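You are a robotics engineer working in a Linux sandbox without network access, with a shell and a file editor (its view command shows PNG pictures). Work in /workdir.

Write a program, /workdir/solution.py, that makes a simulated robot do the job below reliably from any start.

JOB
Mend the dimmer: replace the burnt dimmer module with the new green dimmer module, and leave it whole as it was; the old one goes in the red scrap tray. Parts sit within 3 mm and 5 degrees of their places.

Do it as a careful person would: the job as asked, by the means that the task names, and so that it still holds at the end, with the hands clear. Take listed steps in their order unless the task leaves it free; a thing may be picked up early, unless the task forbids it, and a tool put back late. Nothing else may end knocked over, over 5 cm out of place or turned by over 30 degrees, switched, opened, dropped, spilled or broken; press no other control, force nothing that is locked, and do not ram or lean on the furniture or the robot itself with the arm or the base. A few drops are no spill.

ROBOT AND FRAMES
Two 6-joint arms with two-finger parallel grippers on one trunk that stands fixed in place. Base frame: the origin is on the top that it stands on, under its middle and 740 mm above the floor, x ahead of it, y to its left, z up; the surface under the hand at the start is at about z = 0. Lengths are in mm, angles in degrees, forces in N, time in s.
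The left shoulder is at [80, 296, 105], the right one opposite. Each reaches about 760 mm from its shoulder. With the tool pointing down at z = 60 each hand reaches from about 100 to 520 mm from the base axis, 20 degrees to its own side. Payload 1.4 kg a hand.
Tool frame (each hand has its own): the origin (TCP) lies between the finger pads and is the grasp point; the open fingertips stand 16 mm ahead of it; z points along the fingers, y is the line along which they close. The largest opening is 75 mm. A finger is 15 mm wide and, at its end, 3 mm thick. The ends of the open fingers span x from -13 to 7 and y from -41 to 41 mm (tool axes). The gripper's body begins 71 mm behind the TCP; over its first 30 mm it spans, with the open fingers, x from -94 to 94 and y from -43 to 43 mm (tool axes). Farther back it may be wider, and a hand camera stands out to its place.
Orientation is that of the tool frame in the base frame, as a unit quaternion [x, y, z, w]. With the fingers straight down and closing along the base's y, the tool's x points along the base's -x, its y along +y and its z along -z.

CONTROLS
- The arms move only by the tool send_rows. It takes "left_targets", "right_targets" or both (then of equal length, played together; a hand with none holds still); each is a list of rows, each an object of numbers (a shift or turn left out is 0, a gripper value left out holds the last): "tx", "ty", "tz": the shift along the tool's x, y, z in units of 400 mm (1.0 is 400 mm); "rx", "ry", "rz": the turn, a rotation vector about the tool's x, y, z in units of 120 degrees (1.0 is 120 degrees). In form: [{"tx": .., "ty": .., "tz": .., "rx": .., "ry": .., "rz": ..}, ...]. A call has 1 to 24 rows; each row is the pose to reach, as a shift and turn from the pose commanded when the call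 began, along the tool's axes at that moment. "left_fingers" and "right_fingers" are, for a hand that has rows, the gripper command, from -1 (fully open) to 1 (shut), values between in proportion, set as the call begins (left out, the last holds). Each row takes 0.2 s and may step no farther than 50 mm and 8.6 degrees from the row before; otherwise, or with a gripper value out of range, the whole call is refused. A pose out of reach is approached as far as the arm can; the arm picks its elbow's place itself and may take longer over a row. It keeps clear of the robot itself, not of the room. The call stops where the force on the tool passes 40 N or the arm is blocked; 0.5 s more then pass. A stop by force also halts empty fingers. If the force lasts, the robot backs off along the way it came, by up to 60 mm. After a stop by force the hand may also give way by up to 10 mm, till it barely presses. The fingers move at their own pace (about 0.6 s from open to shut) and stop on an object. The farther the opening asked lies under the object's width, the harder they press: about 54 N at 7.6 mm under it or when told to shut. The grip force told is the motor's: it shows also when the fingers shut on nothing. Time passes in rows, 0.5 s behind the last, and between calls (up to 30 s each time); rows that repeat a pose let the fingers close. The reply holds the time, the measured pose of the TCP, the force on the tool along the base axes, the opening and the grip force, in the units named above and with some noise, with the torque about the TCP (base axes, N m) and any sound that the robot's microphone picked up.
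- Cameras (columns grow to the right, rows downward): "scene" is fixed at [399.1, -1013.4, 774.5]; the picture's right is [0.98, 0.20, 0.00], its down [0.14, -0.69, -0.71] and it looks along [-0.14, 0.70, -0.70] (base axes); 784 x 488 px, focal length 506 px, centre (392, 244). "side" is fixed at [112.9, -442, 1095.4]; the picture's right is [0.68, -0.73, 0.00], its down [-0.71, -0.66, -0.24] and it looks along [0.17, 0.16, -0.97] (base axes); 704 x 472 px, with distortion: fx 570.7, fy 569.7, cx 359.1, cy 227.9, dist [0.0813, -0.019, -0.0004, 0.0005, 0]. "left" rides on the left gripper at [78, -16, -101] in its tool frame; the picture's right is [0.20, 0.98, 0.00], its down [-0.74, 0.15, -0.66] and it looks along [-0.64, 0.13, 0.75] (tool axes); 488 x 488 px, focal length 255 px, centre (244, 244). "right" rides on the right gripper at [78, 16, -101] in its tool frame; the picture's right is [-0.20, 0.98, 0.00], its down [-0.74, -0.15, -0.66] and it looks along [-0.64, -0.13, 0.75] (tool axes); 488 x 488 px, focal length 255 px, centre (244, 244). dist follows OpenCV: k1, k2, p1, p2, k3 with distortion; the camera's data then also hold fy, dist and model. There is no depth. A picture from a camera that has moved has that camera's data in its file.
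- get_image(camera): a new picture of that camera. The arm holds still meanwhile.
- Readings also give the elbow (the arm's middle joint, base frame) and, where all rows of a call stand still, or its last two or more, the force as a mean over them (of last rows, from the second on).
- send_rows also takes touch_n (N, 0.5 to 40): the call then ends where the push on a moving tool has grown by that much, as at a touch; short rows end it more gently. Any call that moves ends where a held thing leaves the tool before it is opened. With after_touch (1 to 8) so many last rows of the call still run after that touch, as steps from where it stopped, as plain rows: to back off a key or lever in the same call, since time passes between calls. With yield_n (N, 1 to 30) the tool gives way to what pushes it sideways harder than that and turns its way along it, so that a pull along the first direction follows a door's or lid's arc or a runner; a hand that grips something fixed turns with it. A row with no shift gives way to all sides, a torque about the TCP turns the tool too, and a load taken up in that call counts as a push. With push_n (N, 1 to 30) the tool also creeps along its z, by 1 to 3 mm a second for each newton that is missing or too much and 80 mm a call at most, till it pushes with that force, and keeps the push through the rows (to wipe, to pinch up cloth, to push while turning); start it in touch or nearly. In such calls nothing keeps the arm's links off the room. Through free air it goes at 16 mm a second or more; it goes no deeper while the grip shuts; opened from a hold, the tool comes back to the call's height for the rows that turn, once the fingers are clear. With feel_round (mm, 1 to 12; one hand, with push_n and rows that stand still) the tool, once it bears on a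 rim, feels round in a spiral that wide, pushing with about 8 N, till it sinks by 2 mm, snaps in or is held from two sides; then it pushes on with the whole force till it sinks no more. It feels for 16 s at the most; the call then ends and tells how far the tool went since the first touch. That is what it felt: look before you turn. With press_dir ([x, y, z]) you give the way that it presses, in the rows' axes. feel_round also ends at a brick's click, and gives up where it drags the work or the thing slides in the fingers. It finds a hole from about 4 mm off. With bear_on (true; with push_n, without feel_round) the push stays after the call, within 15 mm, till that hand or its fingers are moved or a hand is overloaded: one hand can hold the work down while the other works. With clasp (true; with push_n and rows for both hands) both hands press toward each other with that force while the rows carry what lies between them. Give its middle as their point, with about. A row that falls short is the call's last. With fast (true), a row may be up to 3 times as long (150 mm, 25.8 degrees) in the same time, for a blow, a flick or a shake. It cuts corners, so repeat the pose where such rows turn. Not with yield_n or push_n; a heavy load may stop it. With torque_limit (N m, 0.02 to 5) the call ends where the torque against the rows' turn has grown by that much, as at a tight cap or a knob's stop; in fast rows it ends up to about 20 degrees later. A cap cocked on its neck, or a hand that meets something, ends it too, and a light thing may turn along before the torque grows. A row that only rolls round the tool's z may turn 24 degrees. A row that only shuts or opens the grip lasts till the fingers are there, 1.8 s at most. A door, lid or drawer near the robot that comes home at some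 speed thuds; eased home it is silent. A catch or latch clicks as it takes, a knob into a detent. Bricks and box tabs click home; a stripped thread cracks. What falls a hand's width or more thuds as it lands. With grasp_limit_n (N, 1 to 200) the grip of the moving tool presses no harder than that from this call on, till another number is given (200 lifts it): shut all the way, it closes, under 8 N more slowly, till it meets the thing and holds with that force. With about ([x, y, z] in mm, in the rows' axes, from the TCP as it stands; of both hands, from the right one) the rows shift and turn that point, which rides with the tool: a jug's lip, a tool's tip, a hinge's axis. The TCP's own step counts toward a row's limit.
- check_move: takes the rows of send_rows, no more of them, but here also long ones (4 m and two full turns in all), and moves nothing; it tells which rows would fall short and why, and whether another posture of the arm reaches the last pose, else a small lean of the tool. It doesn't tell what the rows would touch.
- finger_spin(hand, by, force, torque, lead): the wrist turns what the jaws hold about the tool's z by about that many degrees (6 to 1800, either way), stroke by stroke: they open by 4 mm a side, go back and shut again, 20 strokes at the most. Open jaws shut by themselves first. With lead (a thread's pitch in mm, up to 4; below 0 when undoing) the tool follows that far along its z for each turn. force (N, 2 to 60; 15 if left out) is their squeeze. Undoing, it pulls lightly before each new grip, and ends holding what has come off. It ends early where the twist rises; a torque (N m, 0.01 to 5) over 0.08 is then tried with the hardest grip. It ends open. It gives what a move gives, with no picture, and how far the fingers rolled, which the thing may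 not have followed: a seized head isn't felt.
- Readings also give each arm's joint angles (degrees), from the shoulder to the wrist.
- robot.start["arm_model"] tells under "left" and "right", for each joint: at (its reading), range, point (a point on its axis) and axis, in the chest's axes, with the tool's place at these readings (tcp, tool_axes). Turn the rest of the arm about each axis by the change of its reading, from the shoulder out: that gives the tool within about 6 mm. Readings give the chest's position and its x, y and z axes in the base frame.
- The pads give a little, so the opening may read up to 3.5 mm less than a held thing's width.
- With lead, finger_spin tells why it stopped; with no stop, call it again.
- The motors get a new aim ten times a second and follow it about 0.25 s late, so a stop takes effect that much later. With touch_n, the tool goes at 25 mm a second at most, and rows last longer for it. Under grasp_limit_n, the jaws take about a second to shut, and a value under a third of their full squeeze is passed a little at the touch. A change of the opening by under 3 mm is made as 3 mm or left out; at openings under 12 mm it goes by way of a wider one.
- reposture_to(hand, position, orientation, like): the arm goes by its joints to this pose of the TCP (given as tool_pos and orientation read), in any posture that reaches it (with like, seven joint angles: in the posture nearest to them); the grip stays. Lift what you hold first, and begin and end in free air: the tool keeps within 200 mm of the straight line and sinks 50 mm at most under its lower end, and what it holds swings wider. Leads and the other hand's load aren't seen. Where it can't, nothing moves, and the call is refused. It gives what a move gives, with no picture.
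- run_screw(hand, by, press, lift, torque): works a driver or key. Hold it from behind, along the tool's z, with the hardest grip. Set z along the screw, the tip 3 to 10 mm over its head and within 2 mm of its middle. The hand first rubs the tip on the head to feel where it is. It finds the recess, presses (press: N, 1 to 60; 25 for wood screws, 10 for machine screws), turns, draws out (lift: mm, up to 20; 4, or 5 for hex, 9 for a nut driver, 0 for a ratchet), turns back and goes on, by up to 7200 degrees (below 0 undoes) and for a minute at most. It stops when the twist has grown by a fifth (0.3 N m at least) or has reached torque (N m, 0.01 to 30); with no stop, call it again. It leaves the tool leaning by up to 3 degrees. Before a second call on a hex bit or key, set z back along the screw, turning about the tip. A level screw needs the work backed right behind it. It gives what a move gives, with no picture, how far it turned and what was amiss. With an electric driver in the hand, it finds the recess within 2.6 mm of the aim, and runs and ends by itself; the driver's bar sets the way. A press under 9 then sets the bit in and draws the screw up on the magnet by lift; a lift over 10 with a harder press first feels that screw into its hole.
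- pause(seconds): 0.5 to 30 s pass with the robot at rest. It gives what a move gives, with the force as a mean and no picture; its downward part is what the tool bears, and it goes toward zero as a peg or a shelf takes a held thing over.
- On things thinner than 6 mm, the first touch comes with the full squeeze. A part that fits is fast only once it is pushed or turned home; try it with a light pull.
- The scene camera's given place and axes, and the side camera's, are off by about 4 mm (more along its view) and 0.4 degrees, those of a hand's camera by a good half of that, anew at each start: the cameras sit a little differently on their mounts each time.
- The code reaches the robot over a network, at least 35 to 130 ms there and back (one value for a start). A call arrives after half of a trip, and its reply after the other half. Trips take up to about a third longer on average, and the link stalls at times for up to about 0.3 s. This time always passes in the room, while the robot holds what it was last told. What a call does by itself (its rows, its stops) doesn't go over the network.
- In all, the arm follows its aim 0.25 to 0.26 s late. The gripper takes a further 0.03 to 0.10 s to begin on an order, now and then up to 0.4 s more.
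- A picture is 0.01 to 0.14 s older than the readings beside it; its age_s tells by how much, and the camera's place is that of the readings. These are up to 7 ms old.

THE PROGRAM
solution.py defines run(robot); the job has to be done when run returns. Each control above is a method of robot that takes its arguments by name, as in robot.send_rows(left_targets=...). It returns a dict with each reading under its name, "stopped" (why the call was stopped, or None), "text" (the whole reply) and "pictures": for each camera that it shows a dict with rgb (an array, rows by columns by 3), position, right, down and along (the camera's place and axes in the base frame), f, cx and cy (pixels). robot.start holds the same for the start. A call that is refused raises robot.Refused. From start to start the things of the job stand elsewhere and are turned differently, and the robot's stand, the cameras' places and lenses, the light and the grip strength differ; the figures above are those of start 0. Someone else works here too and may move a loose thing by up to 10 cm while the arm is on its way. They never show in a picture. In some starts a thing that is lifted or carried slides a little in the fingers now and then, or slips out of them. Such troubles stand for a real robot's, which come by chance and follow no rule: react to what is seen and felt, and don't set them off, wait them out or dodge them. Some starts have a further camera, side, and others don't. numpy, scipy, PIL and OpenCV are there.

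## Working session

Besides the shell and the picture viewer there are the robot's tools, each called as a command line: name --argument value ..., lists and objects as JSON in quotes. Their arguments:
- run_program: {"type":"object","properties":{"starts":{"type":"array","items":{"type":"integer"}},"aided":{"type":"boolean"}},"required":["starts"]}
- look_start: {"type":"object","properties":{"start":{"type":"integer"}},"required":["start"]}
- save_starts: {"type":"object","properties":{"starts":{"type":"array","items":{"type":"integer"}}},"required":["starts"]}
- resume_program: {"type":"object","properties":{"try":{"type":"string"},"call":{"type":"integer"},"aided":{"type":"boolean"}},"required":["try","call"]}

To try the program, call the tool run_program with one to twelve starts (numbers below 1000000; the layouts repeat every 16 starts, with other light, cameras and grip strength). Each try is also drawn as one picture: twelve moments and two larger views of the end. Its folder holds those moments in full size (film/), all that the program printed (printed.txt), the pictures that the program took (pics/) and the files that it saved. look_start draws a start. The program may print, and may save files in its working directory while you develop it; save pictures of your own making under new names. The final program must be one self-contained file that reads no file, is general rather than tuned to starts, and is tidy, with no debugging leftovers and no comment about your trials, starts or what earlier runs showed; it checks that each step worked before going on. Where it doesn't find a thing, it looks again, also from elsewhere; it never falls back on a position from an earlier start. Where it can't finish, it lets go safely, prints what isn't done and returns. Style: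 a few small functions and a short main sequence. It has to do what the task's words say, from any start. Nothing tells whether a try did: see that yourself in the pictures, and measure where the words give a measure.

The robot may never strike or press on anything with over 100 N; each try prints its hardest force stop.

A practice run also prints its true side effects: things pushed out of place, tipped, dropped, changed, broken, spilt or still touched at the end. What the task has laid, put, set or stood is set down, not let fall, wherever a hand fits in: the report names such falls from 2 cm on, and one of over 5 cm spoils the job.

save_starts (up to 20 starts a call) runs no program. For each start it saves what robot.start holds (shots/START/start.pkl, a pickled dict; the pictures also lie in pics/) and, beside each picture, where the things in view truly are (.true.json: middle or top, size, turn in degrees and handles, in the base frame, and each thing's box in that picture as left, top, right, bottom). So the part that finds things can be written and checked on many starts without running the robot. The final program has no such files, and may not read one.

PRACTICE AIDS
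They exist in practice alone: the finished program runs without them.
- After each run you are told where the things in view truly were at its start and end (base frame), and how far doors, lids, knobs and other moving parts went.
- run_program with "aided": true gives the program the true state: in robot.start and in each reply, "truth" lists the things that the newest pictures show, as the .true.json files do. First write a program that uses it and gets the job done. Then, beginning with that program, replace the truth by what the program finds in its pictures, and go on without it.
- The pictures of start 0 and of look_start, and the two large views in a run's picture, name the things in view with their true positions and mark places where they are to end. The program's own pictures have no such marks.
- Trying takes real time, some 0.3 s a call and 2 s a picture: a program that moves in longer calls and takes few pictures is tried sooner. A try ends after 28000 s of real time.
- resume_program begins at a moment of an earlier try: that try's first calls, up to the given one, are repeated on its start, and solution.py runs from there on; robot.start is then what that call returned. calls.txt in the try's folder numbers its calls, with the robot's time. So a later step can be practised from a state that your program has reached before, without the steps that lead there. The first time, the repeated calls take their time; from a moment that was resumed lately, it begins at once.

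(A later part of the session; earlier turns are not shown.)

```bash
cd /workdir; sed -n 100,330p src/g_bench.py
```

```text
            arm.held = best[1]
        elif shape is not OLD:
            raise Trouble(f'the {arm.load.name} is not clearly seen in the fingers')

    def survey(self, wanted):
        """Find these things roughly, from the first pictures and from more with the arms drawn back."""
        fixed = [name for name in ('scene', 'side') if name in self.robot.start['pictures']]
        pictures = [self.note(Picture(self.robot.start['pictures'][name])) for name in fixed]
        pictures += [self.note(arm.picture, arm) for arm in self.arms]
        leaflet = self.leaflet
        leaflet.pose, _ = search(pictures, LEAFLET, *BENCH_AREA)
        self.things = [leaflet]
        self.chart()
        for arm in self.arms:
            self.rest(arm)
        pictures += [self.note(Picture(self.robot.get_image(camera=name)['pictures'][name])) for name in fixed]
        self.things, doubtful = [], []
        for thing in [leaflet] + wanted:
            thing.pose, score = search(pictures, thing.shape, *BENCH_AREA)
            log('survey', thing.name, score, untwist(thing.pose))
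            self.things.append(thing)
            doubtful += [thing] * bool(score < .3 and thing is not leaflet)
            for picture in pictures:
                picture.hide(thing.pose, LEAFLET.rim[::9, :3] if thing is leaflet else thing.shape.corners)
        self.chart()
        self.explore()
        for thing in doubtful:
            self.sweep(thing)

    def clearance(self, arm, q, beside=(), opening=75):
        """The least gap round the arm at each q; the fingers may come close to the things beside them."""
        centres, radii = balls = arm.balls(q, opening)
        other = arm.other
        gaps = [gap(balls, (POSTS[:, :3], POSTS[:, 3])) - 20]
        if other is self.holder or not beside:
            gaps.append(gap(balls, other.balls(other.q, other.width)) - (0 if other is self.holder else 15))
        apart = [outside(thing, centres) - radii - 20 * (thing.shape is LEAFLET) for thing in self.things if thing not in beside]
        floor = centres[..., 2] - radii - (0 if beside else cell(self.heights, centres))
        if beside:
            floor = floor[..., np.r_[8:26, -10:0]] + 10
        wall = (self.wall[1] - centres @ self.wall[0].T).min(-1) - radii
        return np.min(gaps + [each.min(-1) for each in apart + [floor, wall]], 0)

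    def room(self, arm, tools, beside):
        """How well the arm can work at these tool poses and above them: up to 40, below 0 if it can't."""
        q = arm.ik(np.array([tools, HOVER @ tools]))
        room = np.minimum(3 * slack(q).min(0) - 6, 40)
        able = room > 0
        if able.any():
            room[able] = np.minimum(room[able], self.clearance(arm, q[:, able], beside).min(0))
        return room

    def travel(self, arm, goal):
        """Go to a tool pose or to joint angles by a short way that keeps clear."""
        if arm.adrift:
            arm.anchor()
        start, goal = arm.q, arm.ik(goal) if goal.shape == (4, 4) else goal
        routes = np.array([np.linspace(start, goal, 4), [start, tucked(start[0], -35), tucked(goal[0], -35), goal]])
        for spread in (20, 20, 12, 12, 6, 0):
            q = np.linspace(routes[:, :-1], routes[:, 1:], 14, axis=2)
            gaps = self.clearance(arm, q, opening=arm.width)
            need = max(gaps[0, (0, -1), (0, -1)].min(), -30)
            lengths = norm(np.diff(routes, axis=1) * (1, 1, 1, .4, .4, .2), axis=-1)
            heights = (arm.fk(q)[..., 2, 3] - 100).clip(0) * bool(arm.load)
            best = (lengths * (1 + ((25 - gaps).clip(0) ** 2 / 25 + heights / 25).mean(-1))).sum(1).argmin()
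            route, least = routes[best], gaps[best].min()
            if not spread or least > min(25, need - 2) and (best == 0 or len(routes) > 2):
                break
            noise = self.rng.normal(size=(60, 4, 6)) * self.rng.uniform(.3, 1.5, (60, 1, 1)) * (.6, 1, 1, .5, .3, .3) * spread
            noise[..., 3] -= (noise[..., 1] + noise[..., 2]) / 2
            routes = np.r_[route[None], (routes[:2].repeat(30, 0) if len(routes) == 2 else route) + noise * np.c_[[0, 1, 1, 0]]]
            routes[:, 1:3] = routes[:, 1:3].clip(*(LIMITS + (2, -2)).T)
        log('  travel', arm.name, 'spread', spread, 'least', least, 'ends', need, 'high', heights[best].max())
        if least < min(0, need - 15):
            raise Trouble(f'no clear way for the {arm.name} arm')
        arm.run(route[1:], 24 if arm.load else 32)

    def back_off(self, arm):
        """Step into the most room while the arm is close to something."""
        ways = turn('z', np.arange(0, 360, 20)[:, None]) @ turn('y', (0, -35, -70))
        for _ in range(4):
            steps = np.r_[[arm.q], arm.ik(shift(*30 * ways[..., :3, 0].reshape(-1, 3).T) @ arm.pose)]
            gaps = np.minimum(self.clearance(arm, steps, opening=arm.width), 10 * slack(steps))
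            if gaps[0] > min(15, gaps.max() - 3):
                return
            arm.run([steps[gaps.argmax()]], 12)

    def rest(self, arm):
        q = np.array([tucked(swing * arm.side, lift) for swing in range(-30, 91, 10) for lift in (-20, -45)])
        q = q[(self.clearance(arm, q).clip(max=45) - .2 * abs(q[:, 0] - 60 * arm.side) + .2 * q[:, 1]).argmax()]
        if abs(q - arm.q).max() > 5:
            self.back_off(arm)
            self.travel(arm, q)

    def use(self, arm):
        """Make way for this arm."""
        if arm.other is not self.holder:
            self.rest(arm.other)

    def around(self, thing):
        """The thing, and what it lies on or in."""
        return [each for each in self.things if each is thing or outside(each, level(thing.pose)[None, :3, 3]) < 10]

    def single_out(self, picture, thing):
        """The picture without what could be taken for this thing."""
        for each in self.things:
            alike = each.shape.colour == thing.shape.colour or each.shape.solids is thing.shape.solids
            if alike and each not in self.around(thing) + [self.leaflet]:
                picture.hide(each.pose, each.shape.corners)
        return picture

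    def spot(self, picture, thing, span=150):
        """Update the thing's pose from a hand picture, if it shows the thing within span of its last place."""
        reaches = 12, 8, 6, 4, 3, 2, 2
        found, share = fit(picture, thing.shape, thing.pose)
        if share < .88:
            found, share = best_fit(picture, thing.shape, thing.pose, reaches=reaches)
        if share < .88:
            guess, score = search([self.single_out(picture, thing)], thing.shape, thing.pose[:3, 3], (span, span), 12)
            swivel = heading(inv(guess) @ thing.pose)
            for angle in (swivel, 180 * round(swivel / 180)) * bool(score > .12):
                elsewhere = best_fit(picture, thing.shape, guess @ turn('z', angle), reaches=reaches)
                if elsewhere[1] > share + .1 * (share > .75):
                    found, share = elsewhere
        log('  spot', thing.name, share, untwist(found), picture=(picture, thing.shape, found))
        likely = found[2, 2] > .92 and -20 < found[2, 3] < 55 and outside(self.leaflet, level(found)[None, :3, 3] + (0, 0, 10)) > 0
        if share > .75 and likely and not mistaken(picture, thing.shape, found):
            thing.pose = found
            return True

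    def views(self, arm, thing, tool, offsets):
        """Hand pictures of a thing, one at a time, from these offsets to a tool pose over it."""
        tool = level(thing.pose) @ tool
        for x, y, z in offsets:
            q = arm.ik(level(tool) @ shift(-x, y, z) @ inv(level(tool)) @ tool)
            if slack(q) > 0 and (x == y == 0 or self.clearance(arm, q) > 5):
                self.travel(arm, q)
                yield self.look(arm)

    def locate(self, arm, thing, tool, offsets=VIEWS):
        """See a thing with the hand camera, from this tool pose over it or else from near by."""
        last = level(thing.pose)
        for picture in self.views(arm, thing, tool, offsets):
            if self.spot(picture, thing):
                if thing.shape is not KNOB:
                    thing.pose = arm.learn(thing.pose, last)
                return self.unmoved(thing, last, 40)
        raise Lost(thing)

    def unmoved(self, thing, last, limit):
        if norm((thing.pose - last)[:2, 3]) > limit or abs(heading(inv(last) @ thing.pose)) > limit / 2:
            raise Trouble(f'the {thing.name} has moved')

    def offset(self, arm, thing):
        """The pose of the load, or else of the tool, relative to a thing whose slope is known, from a new picture."""
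        picture, last = self.look(arm), thing.pose
        found, share = best_fit(picture, thing.shape, last, doubt=(10, 10, 10, .03, .03, 3))
        log('  offset', share, untwist(inv(found) @ arm.pose @ arm.held), arm.force, picture=(picture, thing.shape, found))
        if share > .8:
            thing.pose = found
        elif not self.spot(picture, thing):
            raise Lost(thing, far=False)
        self.unmoved(thing, last, 18)
        return inv(thing.pose) @ arm.pose @ arm.held

    def line_up(self, arm, thing, goal, tolerance):
        """Bring the load, or else the tool, to this pose relative to a thing."""
        aim = thing.pose @ goal
        if norm((aim - arm.pose @ arm.held)[:2, 3]) > 12:
            self.travel(arm, shift(z=max(15, (arm.pose @ arm.held - aim)[2, 3])) @ aim @ inv(arm.held))
        for gain in (1, .6, .5, .4, .4, .4):
            arm.settle(aim @ inv(arm.held))
            miss = untwist(inv(self.offset(arm, thing)) @ goal)
            log('    miss', miss)
            if norm(miss[:2]) < tolerance and abs(miss[2]) < tolerance + 2 and abs(miss[5]) < tolerance + .4:
                return
            aim = aim @ twist(miss * gain)

    def overlooks(self, near):
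        """Arms and postures from which a hand camera overlooks the bench, the nearest to this pose first."""
        views = [(arm, np.array([swing * arm.side, lift, bend, 178 - lift - bend, 0, 0]))
                 for arm in self.arms if arm is not self.holder
                 for swing in range(-60, 121, 30) for lift, bend in ((-10, 118), (25, 76))]
        return sorted(views, key=lambda view: norm((view[0].fk(view[1]) - near)[:2, 3]))

    def explore(self):
        """Look at what no picture has shown of the bench in front of the trunk."""
        for arm, q in self.overlooks(shift(280))[:6]:
            under = norm(CELLS - level(arm.fk(q))[:3, 3], axis=-1) < 120
            if self.shown[under].mean() < .8 and self.clearance(arm, q) > 10:
                log('explore', arm.name, q, self.shown[under].mean())
                self.use(arm)
                self.travel(arm, q)
                self.look(arm)

    def sweep(self, thing):
        """Look for a thing with both hand cameras all over their reach; failing that, note where its colour shows."""
        last, pictures = thing.pose, []
        for arm, q in self.overlooks(last):
            if self.clearance(arm, q, [thing]) > 10:
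                self.use(arm)
                self.travel(arm, q)
                thing.pose = flat(*arm.pose[:2, 3], heading(last))
                if self.spot(self.look(arm), thing, 220):
                    return
                thing.pose = last
                pictures.append(self.single_out(arm.picture, thing))
        found, score = search(pictures, thing.shape, *BENCH_AREA)
        log('swept', untwist(found), score)
        if score > .3:
            thing.pose = found
        raise Lost(thing, far=False)

    def without(self, thing):
        """The bench that is bare once the thing is gone from it."""
        within = cv2.morphologyEx(np.uint8(self.bare), cv2.MORPH_CLOSE, np.ones((15, 15), 'u1'), borderValue=0) > 0
        return self.bare | within & (outside(thing, CELLS) < 50) & (thing in self.things)

    def free_places(self, thing):
        """Poses on bare bench for the thing, and the space that it would have round it."""
        posts = gap((CELLS[..., None, :], np.zeros(1)), (POSTS[:, :3], POSTS[:, 3])) - 20
        others = np.min([posts] + [outside(each, CELLS) for each in self.things if each is not thing], 0)
        space = np.minimum(cv2.distanceTransform(np.uint8(self.without(thing)), cv2.DIST_L2, 3) * CELL + 15, others)
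        x, y = CELLS[::3, ::3][space[::3, ::3] > 15 + thing.shape.size[1]].T[:2]
        near = (np.hypot(x - 60, abs(y) - 300) < 520) & (x > 50)
        places = flat(x[near, None], y[near, None], np.arange(0, 360, 30)).reshape(-1, 4, 4)
        return places, cell(space, apply(places, np.r_[thing.shape.corners, thing.shape.rim[::9, :3]])).min(-1)
```

```bash
cd /workdir; cat src/h_job.py
```

```text
# ---------------------------------------------------------------- the job

GRASPS = [(turn('z', yaw) @ turn('y', -lean) @ DOWN, toll) for lean, toll in ((0, 0), (20, 20), (35, 35), (50, 75)) for yaw in (0, 180)]
HOLDS = np.array([end @ shift(60.5, 0, EAR) @ turn('z', toward) @ turn('y', lean) @ turn('z', spin - toward) @ DOWN @ inv(TIP)
                  for end in (np.eye(4), HALF) for toward in range(-60, 61, 20) for lean in (25, 32, 40)
                  for spin in (-105, -90, -75, 75, 90, 105)])
TRAY_SPOTS = np.array([flat(x, 0, yaw, FLOOR) for x in (0, -15, 15) for yaw in range(0, 360, 30)])
PULLS = shift(z=[53] * 2 + [29] * 4) @ turn('z', (90, -90, 0, 180, 0, 180)) @ turn('y', [0] * 4 + [-20] * 2) @ DOWN


def tipped(shape, x, y, z, *rise):
    """A part with its lowest corner at (x, y, z) from that corner's place, and the opposite sides raised."""
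    corner = shape.size * (1, 1, 0)
    slope = np.degrees(np.divide(rise, 2 * corner[:2]))
    return shift(*corner + (x, y, z)) @ turn('x', -slope[1]) @ turn('y', slope[0]) @ shift(*-corner)


# Module and cover go in with one corner first; sliding that corner home lines them up with the base.
MODULE_WAY = np.array([tipped(NEW, x, y, RIM + z, rise, rise) for x, y, z, rise in (
    (-3, -3, 4, 6), (-3, -3, -3, 6), (2, 1.5, -3, 6), (5, 3.5, -4, 3), (7, 5, -5, 0), (7, 5, -10, 0))])
COVER_WAY = np.array([tipped(COVER, by, by, RIM + z, 3 * rise, 2 * rise) for by, z, rise in (
    (1.5, 1, 1), (1.5, -5, 1), (-3, -5, 1), (-4, -7, 0))])


class Job(Bench):
    def __init__(self, robot):
        super().__init__(robot)
        self.dimmer, self.tray = Thing('dimmer', WHOLE, EAR + 21), Thing('scrap tray', TRAY, 30)
        self.knob = Thing('knob', KNOB, 19, KNOB_SEAT, WHOLE)
        self.cover = Thing('cover', COVER, 21, EAR, COVERED)
        self.old = Thing('burnt module', OLD, 28, FLOOR, BASE.under(OLD, FLOOR))
        self.new = Thing('new module', NEW, 27, FLOOR, BASE.under(NEW, FLOOR))
        self.stack([self.old, self.cover, self.knob])
        self.home = self.worker = self.ear = None
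        self.whim = 0    # chance in the choice of grasps and places, which grows as a step keeps failing

    def stack(self, parts):
        self.parts, self.dimmer.shape = parts, parts[-1].fitted if parts else BASE

    def astray(self, place):
        return norm(untwist(inv(place) @ level(self.dimmer.pose)))

    def carrier(self, thing):
        return next((arm for arm in self.arms if arm.load is thing), None)

    def support(self, thing):
        """What has to be seen in order to grasp a thing, and the thing's pose on that."""
        return (self.dimmer, shift(z=thing.seat)) if thing in self.parts else (thing, np.eye(4))

    def grasps(self, thing, arms):
        """Each way to hold a thing: arm, tool pose on the thing, and a toll for leaning.

        A pull would tip the base, so the knob is taken across it and the cover near the held ear."""
        middle, care = shift(z=thing.grip), .33 if thing in (self.old, self.dimmer) else 1
        if thing is self.knob and thing in self.parts:
            middle = middle @ turn('z', 90)
        if thing is self.cover and thing in self.parts:
            middle = middle @ shift(8 * np.sign(self.ear[0, 3]))
        return [(arm, middle @ grasp, care * toll) for arm in arms for grasp, toll in GRASPS]

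    def serves(self, arm, thing, tools, beside):
        """The room at each of these goals; the new module needs more, as it is tipped into its pocket."""
        return self.room(arm, tools, [thing] + beside) - 15 * (thing is self.new)

    def choose(self, thing, goals, beside, detour=25):
        """The best arm and grasp; detour is the toll for one that serves at none of the goals."""
        seen, on = self.support(thing)
        arms = [self.holder.other] if self.holder else self.arms
        options = []
        for arm, grasp, toll in self.grasps(thing, arms):
            tool = level(seen.pose) @ on @ grasp
            if slack(arm.ik(tool)) > 2 and self.clearance(arm, arm.ik(tool), self.around(seen)) > -22:
                here = self.room(arm, tool[None], self.around(seen))[0]
                there = self.serves(arm, thing, goals @ grasp, beside).max()
                worth = 3 * min(here, 15) + (min(there, 15) if there > 0 else max(there - 15, -detour)) - toll + 3 * (arm is self.worker)
                options.append((worth + self.whim * self.rng.random(), arm, grasp))
        if not options:
            raise Lost(seen)
        log('choose', thing.name, [(round(o[0]), o[1].name) for o in options])
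        return max(options, key=lambda option: option[0])[1:]

    def inspect(self, thing):
        """A picture of a thing, by the hand that is over it or else by the one that reaches it best."""
        arm = self.worker
        if arm and norm((arm.pose - thing.pose)[:2, 3]) < 70 and not self.whim:
            tool = inv(level(thing.pose)) @ arm.pose
        else:
            arm, grasp = self.choose(thing, level(thing.pose)[None], [])
            tool = HOVER @ grasp
        self.use(arm)
        self.locate(arm, thing, tool)
        return arm.picture

    def station(self):
        """A place for the dimmer, an arm and a hold, such that the other arm can pull off knob and cover."""
        here, (free, space) = level(self.dimmer.pose), self.free_places(self.dimmer)
        places, options = np.r_[here[None], free[space > 30]], []
        either = lambda merits: np.minimum(merits[:2].max(0), merits[2:].max(0))
        for worker, holder in (self.arms, self.arms[::-1]):
            room = np.array([self.room(worker, places @ tool, [self.dimmer]) for tool in PULLS])
            at = np.r_[np.zeros(len(HOLDS), int), self.rng.choice(np.r_[0, np.flatnonzero(either(room) > 0)], 120000)]
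            hold = HOLDS[np.arange(len(at)) % len(HOLDS)]
            q = holder.ik(places[at] @ hold)
            q, at, hold = (each[slack(q) > 10] for each in (q, at, hold))
            aims, lag = holder.pressing(q, 26, TIP)
            merit = np.min([3 * slack(aims) - 5, LAG + 15 - lag, 3 * slack(holder.ik(places[at] @ HOVER @ hold))], 0)
            q, at, hold, aims, merit = (each[merit > 0][:3000] for each in (q, at, hold, aims, merit))
            if len(q):
                centres, radii = holder.balls(q, 0)
                gaps = [gap(worker.balls(worker.ik(np.array([places[at] @ tool, places[at] @ HOVER @ tool])), 65),
                            (centres, radii + 22 * (radii > 34))).min(0) for tool in PULLS]
                merit = np.min([merit, either(np.minimum(room[:, at], gaps)), self.clearance(holder, q, [self.dimmer], 0),
                                gap(holder.balls(aims, 0), (POSTS[:, :3], POSTS[:, 3])) - 35], 0).clip(max=22)
                worth = merit + 6 * (at == 0) - .01 * norm(places[at, :2, 3] - here[:2, 3], axis=1)
                worth += self.whim * (places[at] @ hold)[:, :2, :3].reshape(-1, 6) @ self.rng.normal(size=6) / 5
                worth[merit <= -self.whim / 6] = -np.inf
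                best = (worth - .02 * abs(heading(inv(here) @ places[at]))).argmax()
                if np.isfinite(worth[best]):
                    options.append((worth[best], places[at[best]], holder, hold[best]))
                log('station', holder.name, len(q), merit[best], worth[best], untwist(places[at[best]])[[0, 1, 5]], at[best] == 0, hold[best][:3, 2])
        if not options:
            raise Trouble('no place where both hands can work on the dimmer')
        return max(options, key=lambda option: option[0])[1:]

    def hold(self):
        """Press the base down by an ear, after moving the dimmer to where that can be done."""
        if self.holder and self.holder.force[2] > 12:
            return
        self.let_go()
        if self.home is None:
            self.inspect(self.dimmer)
            self.home = level(self.dimmer.pose)
        place, arm, hold = self.station()
        if self.carrier(self.dimmer) or self.astray(place) > 1:
            self.move(self.dimmer, place)
        self.use(arm)
        self.travel(arm, level(self.dimmer.pose) @ HOVER @ hold)
        arm.grip(0)
        self.locate(arm, self.dimmer, HOVER @ hold)
        self.descend(arm, self.dimmer, shift(z=-2) @ hold)
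        for force in (6, 18, 25, 26):
            arm.press(force)
        self.holder, self.ear = arm, inv(self.dimmer.pose) @ arm.pose
        if not self.spot(self.look(arm), self.dimmer, 30) or norm((inv(self.dimmer.pose) @ arm.pose - hold)[:3, 3]) > 7:
            raise Trouble("the holding hand is not on the base's ear")
        log('hold', untwist(inv(hold) @ inv(self.dimmer.pose) @ arm.pose), arm.force)
        self.ear = inv(self.dimmer.pose) @ arm.pose

    def let_go(self):
        arm = self.holder
        if arm:
            if gap(arm.balls(arm.ik(shift(z=25) @ arm.pose), 0), arm.other.balls(arm.other.q, 75)) < 10:
                with suppress(Trouble):
                    self.rest(arm.other)
            self.holder, arm.skew = None, np.eye(4)
            arm.relax()
            arm.glide(shift(z=25) @ arm.pose)
            self.back_off(arm)

    def descend(self, arm, thing, tool):
        """Come down to this tool pose on a thing, with a last look from just above."""
        if self.holder:
            self.holder.skew = thing.pose @ self.ear @ inv(self.holder.pose)
        self.line_up(arm, thing, shift(z=24) @ tool, 3)
        arm.glide(thing.pose @ shift(z=9) @ tool)
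        if (arm.pose - thing.pose @ tool)[2, 3] > 16:
            raise Lost(thing, far=False)
        arm.glide(thing.pose @ tool)

    def take(self, thing, goals, beside, detour=25):
        """Grasp a thing and lift it, pulling it off if it sits on the dimmer."""
        arm, grasp = self.choose(thing, goals, beside, detour)
        seen, on = self.support(thing)
        self.worker = arm
        self.use(arm)
        arm.grip(min(75, 2 * thing.shape.size[1] + 24))
        self.locate(arm, seen, HOVER @ on @ grasp)
        self.descend(arm, seen, on @ grasp)
        arm.grip(0)
        log('take', thing.name, arm.name, arm.width, untwist(inv(grasp) @ inv(seen.pose @ on) @ arm.pose))
        if not arm.grips(2 * thing.shape.size[1]):
            raise Lost(seen, far=False)
        start, thing.pose, arm.heard = arm.pose, seen.pose @ on, ''
        if thing in self.parts:
            if thing not in (self.old, self.new):
                self.pull(arm, thing)
            self.stack(self.parts[:-1])
        else:
            self.bare = self.without(thing)
            self.things.remove(thing)
        arm.load, arm.held = thing, inv(start) @ thing.pose
        arm.held[1, 3] = 0
        lifts = [each.shape.size[2] + 15 - thing.pose[2, 3] for each in self.around(thing)]
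        arm.glide(shift(z=max(35, arm.pose[2, 3] - start[2, 3], *lifts)) @ start)
        self.look(arm)
        return arm

    def pull(self, arm, thing):
        start = arm.pose
        for height in range(8, 90, 8):
            try:
                arm.run([arm.ik(shift(z=height) @ start)], 4)
            except Trouble:
                if 'pop' not in arm.heard:
                    raise
            log('  pull', height, (arm.pose - start)[:3, 3], arm.force, self.holder.force, arm.heard)
            if 'pop' in arm.heard:
                return
            if arm.force[2] < -32 or arm.pose[2, 3] > start[2, 3] + 28:
                break
        arm.run([arm.ik(start)], 4)
        raise Trouble(f'the {thing.name} did not come off')

    def release(self, arm, fitted=False):
        """Let go of the load, which is fitted to the dimmer or else lies loose, and rise."""
        thing = arm.load
        arm.relax()
        thing.pose = arm.pose @ arm.held
        arm.grip(min(75, arm.width + 18))
        arm.load, arm.held = None, np.eye(4)
        (self.parts if fitted else self.things).append(thing)
        self.stack(self.parts)
        arm.glide(shift(z=20) @ arm.pose, HOVER @ arm.pose, pace=12)

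    def set_down(self, arm, place, lift=35):
        """Carry the load over this place, lower it until it stands, and let go."""
        tool = place @ inv(arm.held)
        self.travel(arm, shift(z=lift) @ tool)
        arm.glide(shift(z=10) @ tool)
        if (arm.pose - tool)[2, 3] > 20 and arm.force[2] > 5:
            self.bare &= norm(CELLS - place[:3, 3], axis=-1) > 40
            raise Trouble(f'something lies under the {arm.load.name}')
        for _ in range(8):
            height = arm.pose[2, 3]
            arm.run([arm.ik(shift(z=-6) @ arm.fk(arm.goal))], 3)
            log('  lower', (arm.pose - tool)[:3, 3], arm.force)
            if height - arm.pose[2, 3] < 3 < arm.force[2]:
                break
        self.release(arm)

    def parking(self, arm, goals, beside):
        """A place near by for the load, and how well an arm could take it on from there to one of the goals."""
        thing, grasp = arm.load, inv(arm.held)
        thing.pose = level(arm.pose @ arm.held)
        places, space = self.free_places(thing)
        merit = np.minimum(self.room(arm, places @ grasp, [thing]), space - 15)
        places, merit = places[merit > 0], merit[merit > 0]
        if not len(places):
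            raise Trouble(f'no place for the {thing.name}')
        arm.load, holder, self.holder = None, self.holder, None
        onward = np.max([np.minimum(self.room(then, places @ tool, [thing]), room) - toll / 2 if room > -20 else 0 * merit - 200
                         for then, tool, toll in self.grasps(thing, self.arms)
                         for room in [self.serves(then, thing, goals @ tool, beside).max()]], 0)
        arm.load, self.holder = thing, holder
        merit = 1.5 * merit.clip(max=30) + onward.clip(max=25) + onward.clip(max=0)
        merit -= .05 * norm(places[:, :2, 3] - thing.pose[:2, 3], axis=1) + .03 * abs(heading(inv(thing.pose) @ places))
        log('park', thing.name, merit.max(), onward[merit.argmax()], untwist(places[merit.argmax()]))
        return places[merit.argmax()], onward[merit.argmax()]

    def park(self, arm, goals, beside):
        """Set the load down for later; the holding hand gives way if it blocks all good places."""
        self.use(arm)
        place, onward = self.parking(arm, goals, beside)
        if self.holder and onward < 0:
            self.let_go()
            return self.park(arm, goals, beside)
        self.set_down(arm, place)

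    def bring(self, thing, goals, beside):
        """Get a thing into a hand that reaches one of the goals, by way of the bench if that helps."""
        for detour, gain in ((25, 15), (150, 15), (150, 60)):
            arm = self.carrier(thing) or self.take(thing, goals, beside, detour)
            self.let_go()
            self.use(arm)
            room = self.serves(arm, thing, goals @ inv(arm.held), beside)
            place, onward = self.parking(arm, goals, beside) if room.max() < 0 else (None, 0)
            if room.max() > max(onward - gain, -20):
                return arm, (room.clip(max=25) - np.linspace(0, 5, len(goals))).argmax()
            self.set_down(arm, place)
        raise Trouble(f'no arm can bring the {thing.name} to its place')

    def move(self, thing, place):
        arm, _ = self.bring(thing, place[None], [])
        self.set_down(arm, place)

    def take_off(self, part):
        """Pull a part off the dimmer and lay it aside; one that has slipped is found and picked up again."""
        if part in self.parts:
            self.hold()
        seat = (level(self.dimmer.pose) @ shift(z=part.seat))[None]
        self.park(self.carrier(part) or self.take(part, seat, [self.dimmer]), seat, [self.dimmer])

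    def scrap(self):
        """Take the burnt module out, set it down in the tray, and check that something shows in there."""
        self.let_go()
        if self.old not in self.things or self.tray not in self.around(self.old):
            arm, best = self.bring(self.old, level(self.tray.pose) @ TRAY_SPOTS, [self.tray])
            self.locate(arm, self.tray, TRAY_SPOTS[best] @ inv(arm.held) @ shift(z=-85))
            self.set_down(arm, self.tray.pose @ TRAY_SPOTS[best], 45)
        picture = self.inspect(self.tray)
        inside = picture.classes(self.tray.pose, np.mgrid[-54:55:4, -40:41:4, 29:30].reshape(3, -1).T)
        log('tray', np.mean(~np.isin(inside, (0, RED))), np.mean(inside > 0))
        if np.mean(~np.isin(inside, (0, RED))) < .03:
            raise Lost(self.old)
        self.things.remove(self.old)

    def insert(self, arm, way, tolerance, entered):
        """Line the load up at the first pose of the way, follow the rest, and try again until it has entered."""
        bias = np.zeros(2)
        for _ in range(8):
            self.line_up(arm, self.dimmer, shift(*bias) @ way[0], tolerance)
            arm.glide(*self.dimmer.pose @ shift(*bias) @ way[1:] @ inv(arm.held), pace=3)
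            reached = self.offset(arm, self.dimmer)
            if reached[2, 3] < entered:
                return
            bias = (bias - .4 * reached[:2, 3]).clip(-1.5, 1.5)
            arm.relax()
        raise Trouble(f'the {arm.load.name} does not go in')

    def snap(self, arm):
        for force in (5, 11, 16, 21, 25, 29, 32):
            arm.press(force)
            log('  press', force, arm.force, arm.heard)
            if 'snap' in arm.heard:
                return
        raise Trouble(f'the {arm.load.name} did not snap home')

    def put_on(self, part):
        """Fit a part to the dimmer and check that it sits in its place."""
        if part not in self.parts:
            seats = shift(z=part.seat) @ turn('z', [0, 180] if part is self.new else [0])
            arm, best = self.bring(part, level(self.dimmer.pose) @ seats, [self.dimmer])
            above = shift(z=self.dimmer.shape.size[2] + 20 - part.seat) @ seats[best]
            self.locate(arm, self.dimmer, above @ inv(arm.held), VIEWS[1:] if part is self.cover else VIEWS)
            self.travel(arm, self.dimmer.pose @ above @ inv(arm.held))
            if part is self.new:
                facing = turn('z', 180 * (arm.held[0, 0] > 0))
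                self.insert(arm, seats[best] @ shift(z=-FLOOR) @ facing @ MODULE_WAY @ facing, 1.5, FLOOR + 3)
            elif part is self.cover:
                self.insert(arm, shift(z=(RIM + 13, RIM + 3)), .7, RIM + 6.5)
                arm.glide(*self.dimmer.pose @ COVER_WAY @ inv(arm.held), pace=3)
                self.snap(arm)
            else:
                self.insert(arm, shift(z=(SHAFT + 2.5, SHAFT - 6)), .6, SHAFT - 3)
                self.snap(arm)
            self.release(arm, fitted=True)
        self.check(part)

    def check(self, part):
        picture = self.inspect(self.dimmer)
        seat = self.dimmer.pose @ shift(z=part.seat)
        found, share = best_fit(picture, part.shape, seat)
        log('check', part.name, share, untwist(inv(seat) @ found), picture=(picture, part.shape, found))
        miss = untwist(inv(seat) @ found)
        if share < .6 or miss[2] > 3 or abs(miss).max() > 4.5:
            if part is self.new:
                self.stack(self.parts[:-1])
                self.things.append(part)
            raise Trouble(f'the {part.name} does not sit in its place')

    def put_back(self):
        if self.carrier(self.dimmer) or self.astray(self.home) > 25:
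            self.move(self.dimmer, self.home)
        self.check(self.knob)
        if self.astray(self.home) > 25:
            raise Trouble('the dimmer is not back in its place')

    def find(self, thing, far):
        """Look for a lost thing; a part may have fallen over near its last place, and is then stood up."""
        shape, share = BODY if thing in (self.old, self.new) else thing.shape, 0
        if thing.fitted and not any(arm.load for arm in self.arms):
            with suppress(Lost):
                arm, grasp = self.choose(thing, level(thing.pose)[None], [])
                self.use(arm)
                views = self.views(arm, thing, shift(z=20) @ HOVER @ grasp, VIEWS)
                pictures = [self.single_out(picture, thing) for picture in islice(views, 3)]
                guesses = (askew if thing is self.cover else any_way_up)(pictures, shape, thing.pose)
                found, share = likeliest(pictures, shape, guesses)
                log('any way', share, untwist(found), found[2, :3], picture=(pictures[-1], shape, found))
        if share > .6:
            thing.pose = found
            if found[2, 2] < .97:
                self.stand_up(arm, thing, shape)
        elif far:
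            self.sweep(thing)

    def stand_up(self, arm, thing, shape):
        """Grasp a part as it lies, by an axis that is about level, and set it down turned towards upright."""
        lying, yaw = thing.pose, 90 * (abs(thing.pose[2, 1]) > .6 and thing is not self.cover)
        middle = shift(*(lying @ shift(z=shape.size[2] / 2))[:3, 3]) @ turn('z', heading(lying @ turn('z', yaw + 90)) - 90)
        slope = np.degrees(np.arcsin(lying[2, 1])) * (thing is self.cover)
        tilt = np.degrees(np.arctan2(*(inv(middle @ turn('x', slope)) @ lying)[(0, 2), 2]))
        rolls, leans, ends = np.transpose(list(product(slope.clip((-32, -16, 0), (32, 16, 0)), range(-35, 36, 7), (0, 180))))
        tools = middle @ turn('x', rolls) @ turn('y', leans) @ turn('z', ends) @ DOWN @ shift(z=-12)
        turns, room = np.clip(tilt, leans - 40, leans + 40), self.room(arm, tools, self.around(thing))
        best = (4 * room.clip(max=8) - abs(tilt - turns) - abs(slope - rolls) - .3 * abs(leans)).argmax()
        self.travel(arm, HOVER @ tools[best])
        again, share = best_fit(self.look(arm), shape, lying)
        moved = shift(*((again - lying) @ (0, 0, shape.size[2] / 2, 1))[:3])
        log('stand up', yaw, slope, rolls[best], tilt, leans[best], turns[best], share, moved[:3, 3], picture=(arm.picture, shape, again))
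        if share < .55:
            raise Lost(thing)
        arm.glide(*moved @ tools[best] @ shift(z=(-30, 0)))
        arm.grip(0)
        log('  width', arm.width, untwist(inv(moved @ tools[best]) @ arm.pose))
        if not arm.grips(2 * shape.size[1 - bool(yaw)]):
            raise Lost(thing)
        upright = middle @ turn('x', rolls[best]) @ turn('y', turns[best]) @ turn('z', -yaw)
        upright = upright @ shift(z=apply(inv(upright) @ lying, np.r_[shape.rim, shape.marks][:, :3])[:, 2].min())
        self.things.remove(thing)
        arm.load, arm.held = thing, inv(tools[best]) @ upright
        arm.glide(shift(z=45) @ arm.pose)
        self.empty_hands()

    def recover(self):
        """After a mishap: note a load that has snapped home or been lost, ease off and lift the working hand."""
        for arm in self.arms:
            if arm is self.holder:
                continue
            if arm.load in (self.cover, self.knob) and 'snap' in arm.heard:
                self.release(arm, fitted=True)
            if arm.load and not arm.grips(2 * arm.load.shape.size[1]):
                thing, arm.load.pose = arm.load, level(arm.pose @ arm.held)
                if self.dimmer in self.around(thing):
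                    thing.pose = shift(z=min(self.dimmer.shape.size[2], thing.seat + 10)) @ thing.pose
                self.things.append(thing)
                arm.load, arm.held = None, np.eye(4)
            if arm.pose[2, 3] < 80:
                arm.relax()
                if not arm.load and arm.width > 10:
                    arm.grip(min(75, arm.width + 18))
                arm.glide(shift(z=95 - arm.pose[2, 3]) @ arm.pose)
            if not arm.load:
                arm.grip(75)
        self.let_go()

    def attempt(self, step, *things):
        """Whether the step worked, within a few tries."""
        trouble = None
        for count in range(12):
            self.whim = 15 * min(max(0, count - 1), 4)
            try:
                if trouble:
                    self.recover()
                if count in (3, 6, 9):
                    self.empty_hands()
                if isinstance(trouble, Lost):
                    self.find(trouble.thing, trouble.far)
                step(*things)
                return True
            except (Trouble, ValueError, self.robot.Refused) as error:
                trouble = error
                print('trouble:', trouble)
                log('TROUBLE', trouble)
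        return False

    def empty_hands(self):
        self.let_go()
        for arm in self.arms:
            if arm.load:
                self.park(arm, level(arm.pose @ arm.held)[None], [])

    def finish(self):
        """Set down whatever is held and take both hands away."""
        self.empty_hands()
        for arm in self.arms:
            self.rest(arm)


def run(robot):
    job = Job(robot)
    steps = [('find the things', job.survey, [job.tray, job.dimmer, job.new]),
             ('take the knob off', job.take_off, job.knob),
             ('take the cover off', job.take_off, job.cover),
             ('put the burnt module in the tray', job.scrap),
             ('fit the new module', job.put_on, job.new),
             ('fit the cover', job.put_on, job.cover),
             ('fit the knob', job.put_on, job.knob),
             ('put the dimmer back', job.put_back)]
    log('STEP', steps[0][0])
    while steps and job.attempt(*steps[0][1:]):
        steps.pop(0)
        log('STEP', steps[0][0] if steps else 'finish')
    if steps:
        print('not done:', ', '.join(step[0] for step in steps))
        job.attempt(job.recover)
    if not job.attempt(job.finish):
        print('not done: take the hands away')
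```

```bash
cd /workdir; ls runs/071_start450 | head -30; grep -n -E 'STEP|TROUBLE|park|choose|DROP|drop' runs/071_start450/log.txt | cut -c1-220 | head -120
```

```text
calls.txt
film
film.png
log.txt
p0.pkl
p1.pkl
p10.pkl
p100.pkl
p101.pkl
p102.pkl
p103.pkl
p104.pkl
p105.pkl
p106.pkl
p107.pkl
p108.pkl
p109.pkl
p11.pkl
p110.pkl
p111.pkl
p112.pkl
p113.pkl
p114.pkl
p115.pkl
p116.pkl
p117.pkl
p118.pkl
p12.pkl
p13.pkl
p14.pkl
1:STEP find the things  call 2 t 1.6
8:STEP take the knob off  call 10 t 16.1
9:choose dimmer [(60, 'left'), (53, 'left'), (48, 'left'), (35, 'left'), (-79, 'right')] 
17:choose dimmer [(60, 'left'), (53, 'left'), (48, 'left'), (35, 'left'), (-39, 'right')] 
42:choose knob [(63, 'left'), (63, 'left'), (43, 'left'), (28, 'left'), (-12, 'left')] 
56:trouble: FORCED DROP off knob [-4. -4. -0. -0.  3. -6.]
59:choose knob [(63, 'left'), (43, 'left'), (28, 'left'), (-19, 'left'), (-74, 'right'), (25, 'right'), (-22, 'right')] 
82:choose knob [(67, 'left'), (53, 'left'), (32, 'left'), (-8, 'left'), (-65, 'right'), (28, 'right'), (-12, 'right')] 
104:park knob 64.1 32.39 [420. 180.   0.   0.   0. 120.] 
108:STEP take the cover off  call 109 t 224.5
123:choose cover [(-36, 'left'), (43, 'left'), (28, 'left'), (-12, 'left')] 
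135:trouble: FORCED DROP off cover [-10.  -9.  -0.   0.  -4.   8.]
138:choose cover [(63, 'left'), (43, 'left'), (28, 'left'), (-13, 'left'), (-103, 'right'), (25, 'right'), (-16, 'right')] 
167:choose cover [(35, 'left'), (13, 'left'), (-4, 'left'), (-38, 'left'), (-91, 'right'), (-12, 'right'), (-42, 'right')] 
177:park cover 12.64 -12.7 [360. 300.   0.   0.   0. 120.] 
182:choose cover [(18, 'left'), (73, 'left'), (46, 'left'), (34, 'left'), (-10, 'left')] 
192:park cover 69.87 36.8 [360. 300.   0.   0.   0. 120.] 
197:STEP put the burnt module in the tray  call 201 t 408.1
198:choose burnt module [(63, 'left'), (56, 'left'), (51, 'left'), (38, 'left'), (-76, 'right'), (9, 'right'), (-4, 'right')] 
208:trouble: FORCED DROP off burnt module [-16.   5.  -0.  -8.  -5.  -5.]
211:choose burnt module [(62, 'left'), (56, 'left'), (51, 'left'), (38, 'left'), (-68, 'right'), (9, 'right'), (-4, 'right')] 
235:STEP fit the new module  call 238 t 467.9
236:choose new module [(-43, 'left'), (-48, 'left'), (-73, 'left'), (-54, 'right'), (-98, 'right')] 
244:choose new module [(63, 'left'), (43, 'left'), (19, 'left'), (-56, 'left'), (20, 'right'), (0, 'right'), (25, 'right'), (-20, 'right')] 
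273:STEP fit the cover  call 265 t 517.0
274:choose cover [(12, 'left'), (63, 'left'), (43, 'left'), (28, 'left'), (-13, 'left')] 
316:STEP fit the knob  call 297 t 571.5
317:choose knob [(63, 'left'), (43, 'left'), (28, 'left'), (-19, 'left')] 
336:choose knob [(63, 'left'), (43, 'left'), (28, 'left'), (-21, 'left')] 
346:park knob 38.46 28.12 [450. 150.   0.   0.   0.  90.] 
350:choose knob [(23, 'left'), (63, 'left'), (-44, 'left'), (43, 'left'), (28, 'left'), (-19, 'left'), (-49, 'right')] 
366:choose knob [(73, 'left'), (77, 'left'), (-22, 'left'), (47, 'left'), (35, 'left'), (-21, 'left'), (-78, 'right')] 
376:park knob 36.53 24.98 [240.  30.   0.   0.   0. -60.] 
380:choose knob [(36, 'left'), (10, 'left'), (-2, 'left'), (-46, 'left'), (29, 'right'), (1, 'right'), (-20, 'right'), (-56, 'right')] 
402:choose knob [(89, 'left'), (68, 'left'), (43, 'left'), (-1, 'left'), (81, 'right'), (35, 'right'), (31, 'right'), (-4, 'right')] 
412:park knob 47.43 4.59 [240.  30.   0.   0.   0.  30.] 
415:choose knob [(49, 'left'), (83, 'left'), (11, 'left'), (62, 'left'), (8, 'left'), (30, 'left'), (-37, 'left'), (45, 'right'), (26, 'right'), (52, 'right'), (-2, 'right')] 
443:choose knob [(106, 'left'), (75, 'left'), (52, 'left'), (65, 'left'), (53, 'left'), (24, 'left'), (-14, 'left'), (62, 'right'), (62, 'right'), (32, 'right'), (-5, 'right')] 
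453:park knob 55.26 29.95 [240.  30.   0.   0.   0.  30.] 
456:choose knob [(39, 'left'), (71, 'left'), (36, 'left'), (50, 'left'), (21, 'left'), (23, 'left'), (-45, 'left'), (25, 'right'), (4, 'right'), (60, 'right'), (-16, 'right')] 
484:choose knob [(117, 'left'), (87, 'left'), (55, 'left'), (61, 'left'), (42, 'left'), (23, 'left'), (39, 'left'), (113, 'right'), (66, 'right'), (65, 'right'), (-13, 'right')] 
494:park knob 52.35 30.0 [240.  30.   0.   0.   0.  30.] 
497:choose knob [(54, 'left'), (121, 'left'), (9, 'left'), (81, 'left'), (21, 'left'), (46, 'left'), (-37, 'left'), (25, 'right'), (15, 'right'), (26, 'right'), (12, 'right')] 
525:choose knob [(74, 'left'), (105, 'left'), (59, 'left'), (91, 'left'), (66, 'left'), (43, 'left'), (-19, 'left'), (117, 'right'), (74, 'right'), (56, 'right'), (19, 'right')] 
536:park knob 39.51 27.43 [240. -30.   0.   0.   0. 150.] 
539:choose knob [(0, 'left'), (53, 'left'), (47, 'left'), (14, 'left'), (-18, 'right'), (32, 'right'), (15, 'right'), (23, 'right'), (-48, 'right')] 
562:choose knob [(-30, 'left'), (45, 'left'), (40, 'left'), (33, 'left'), (36, 'right'), (70, 'right'), (49, 'right'), (81, 'right'), (15, 'right')] 
```

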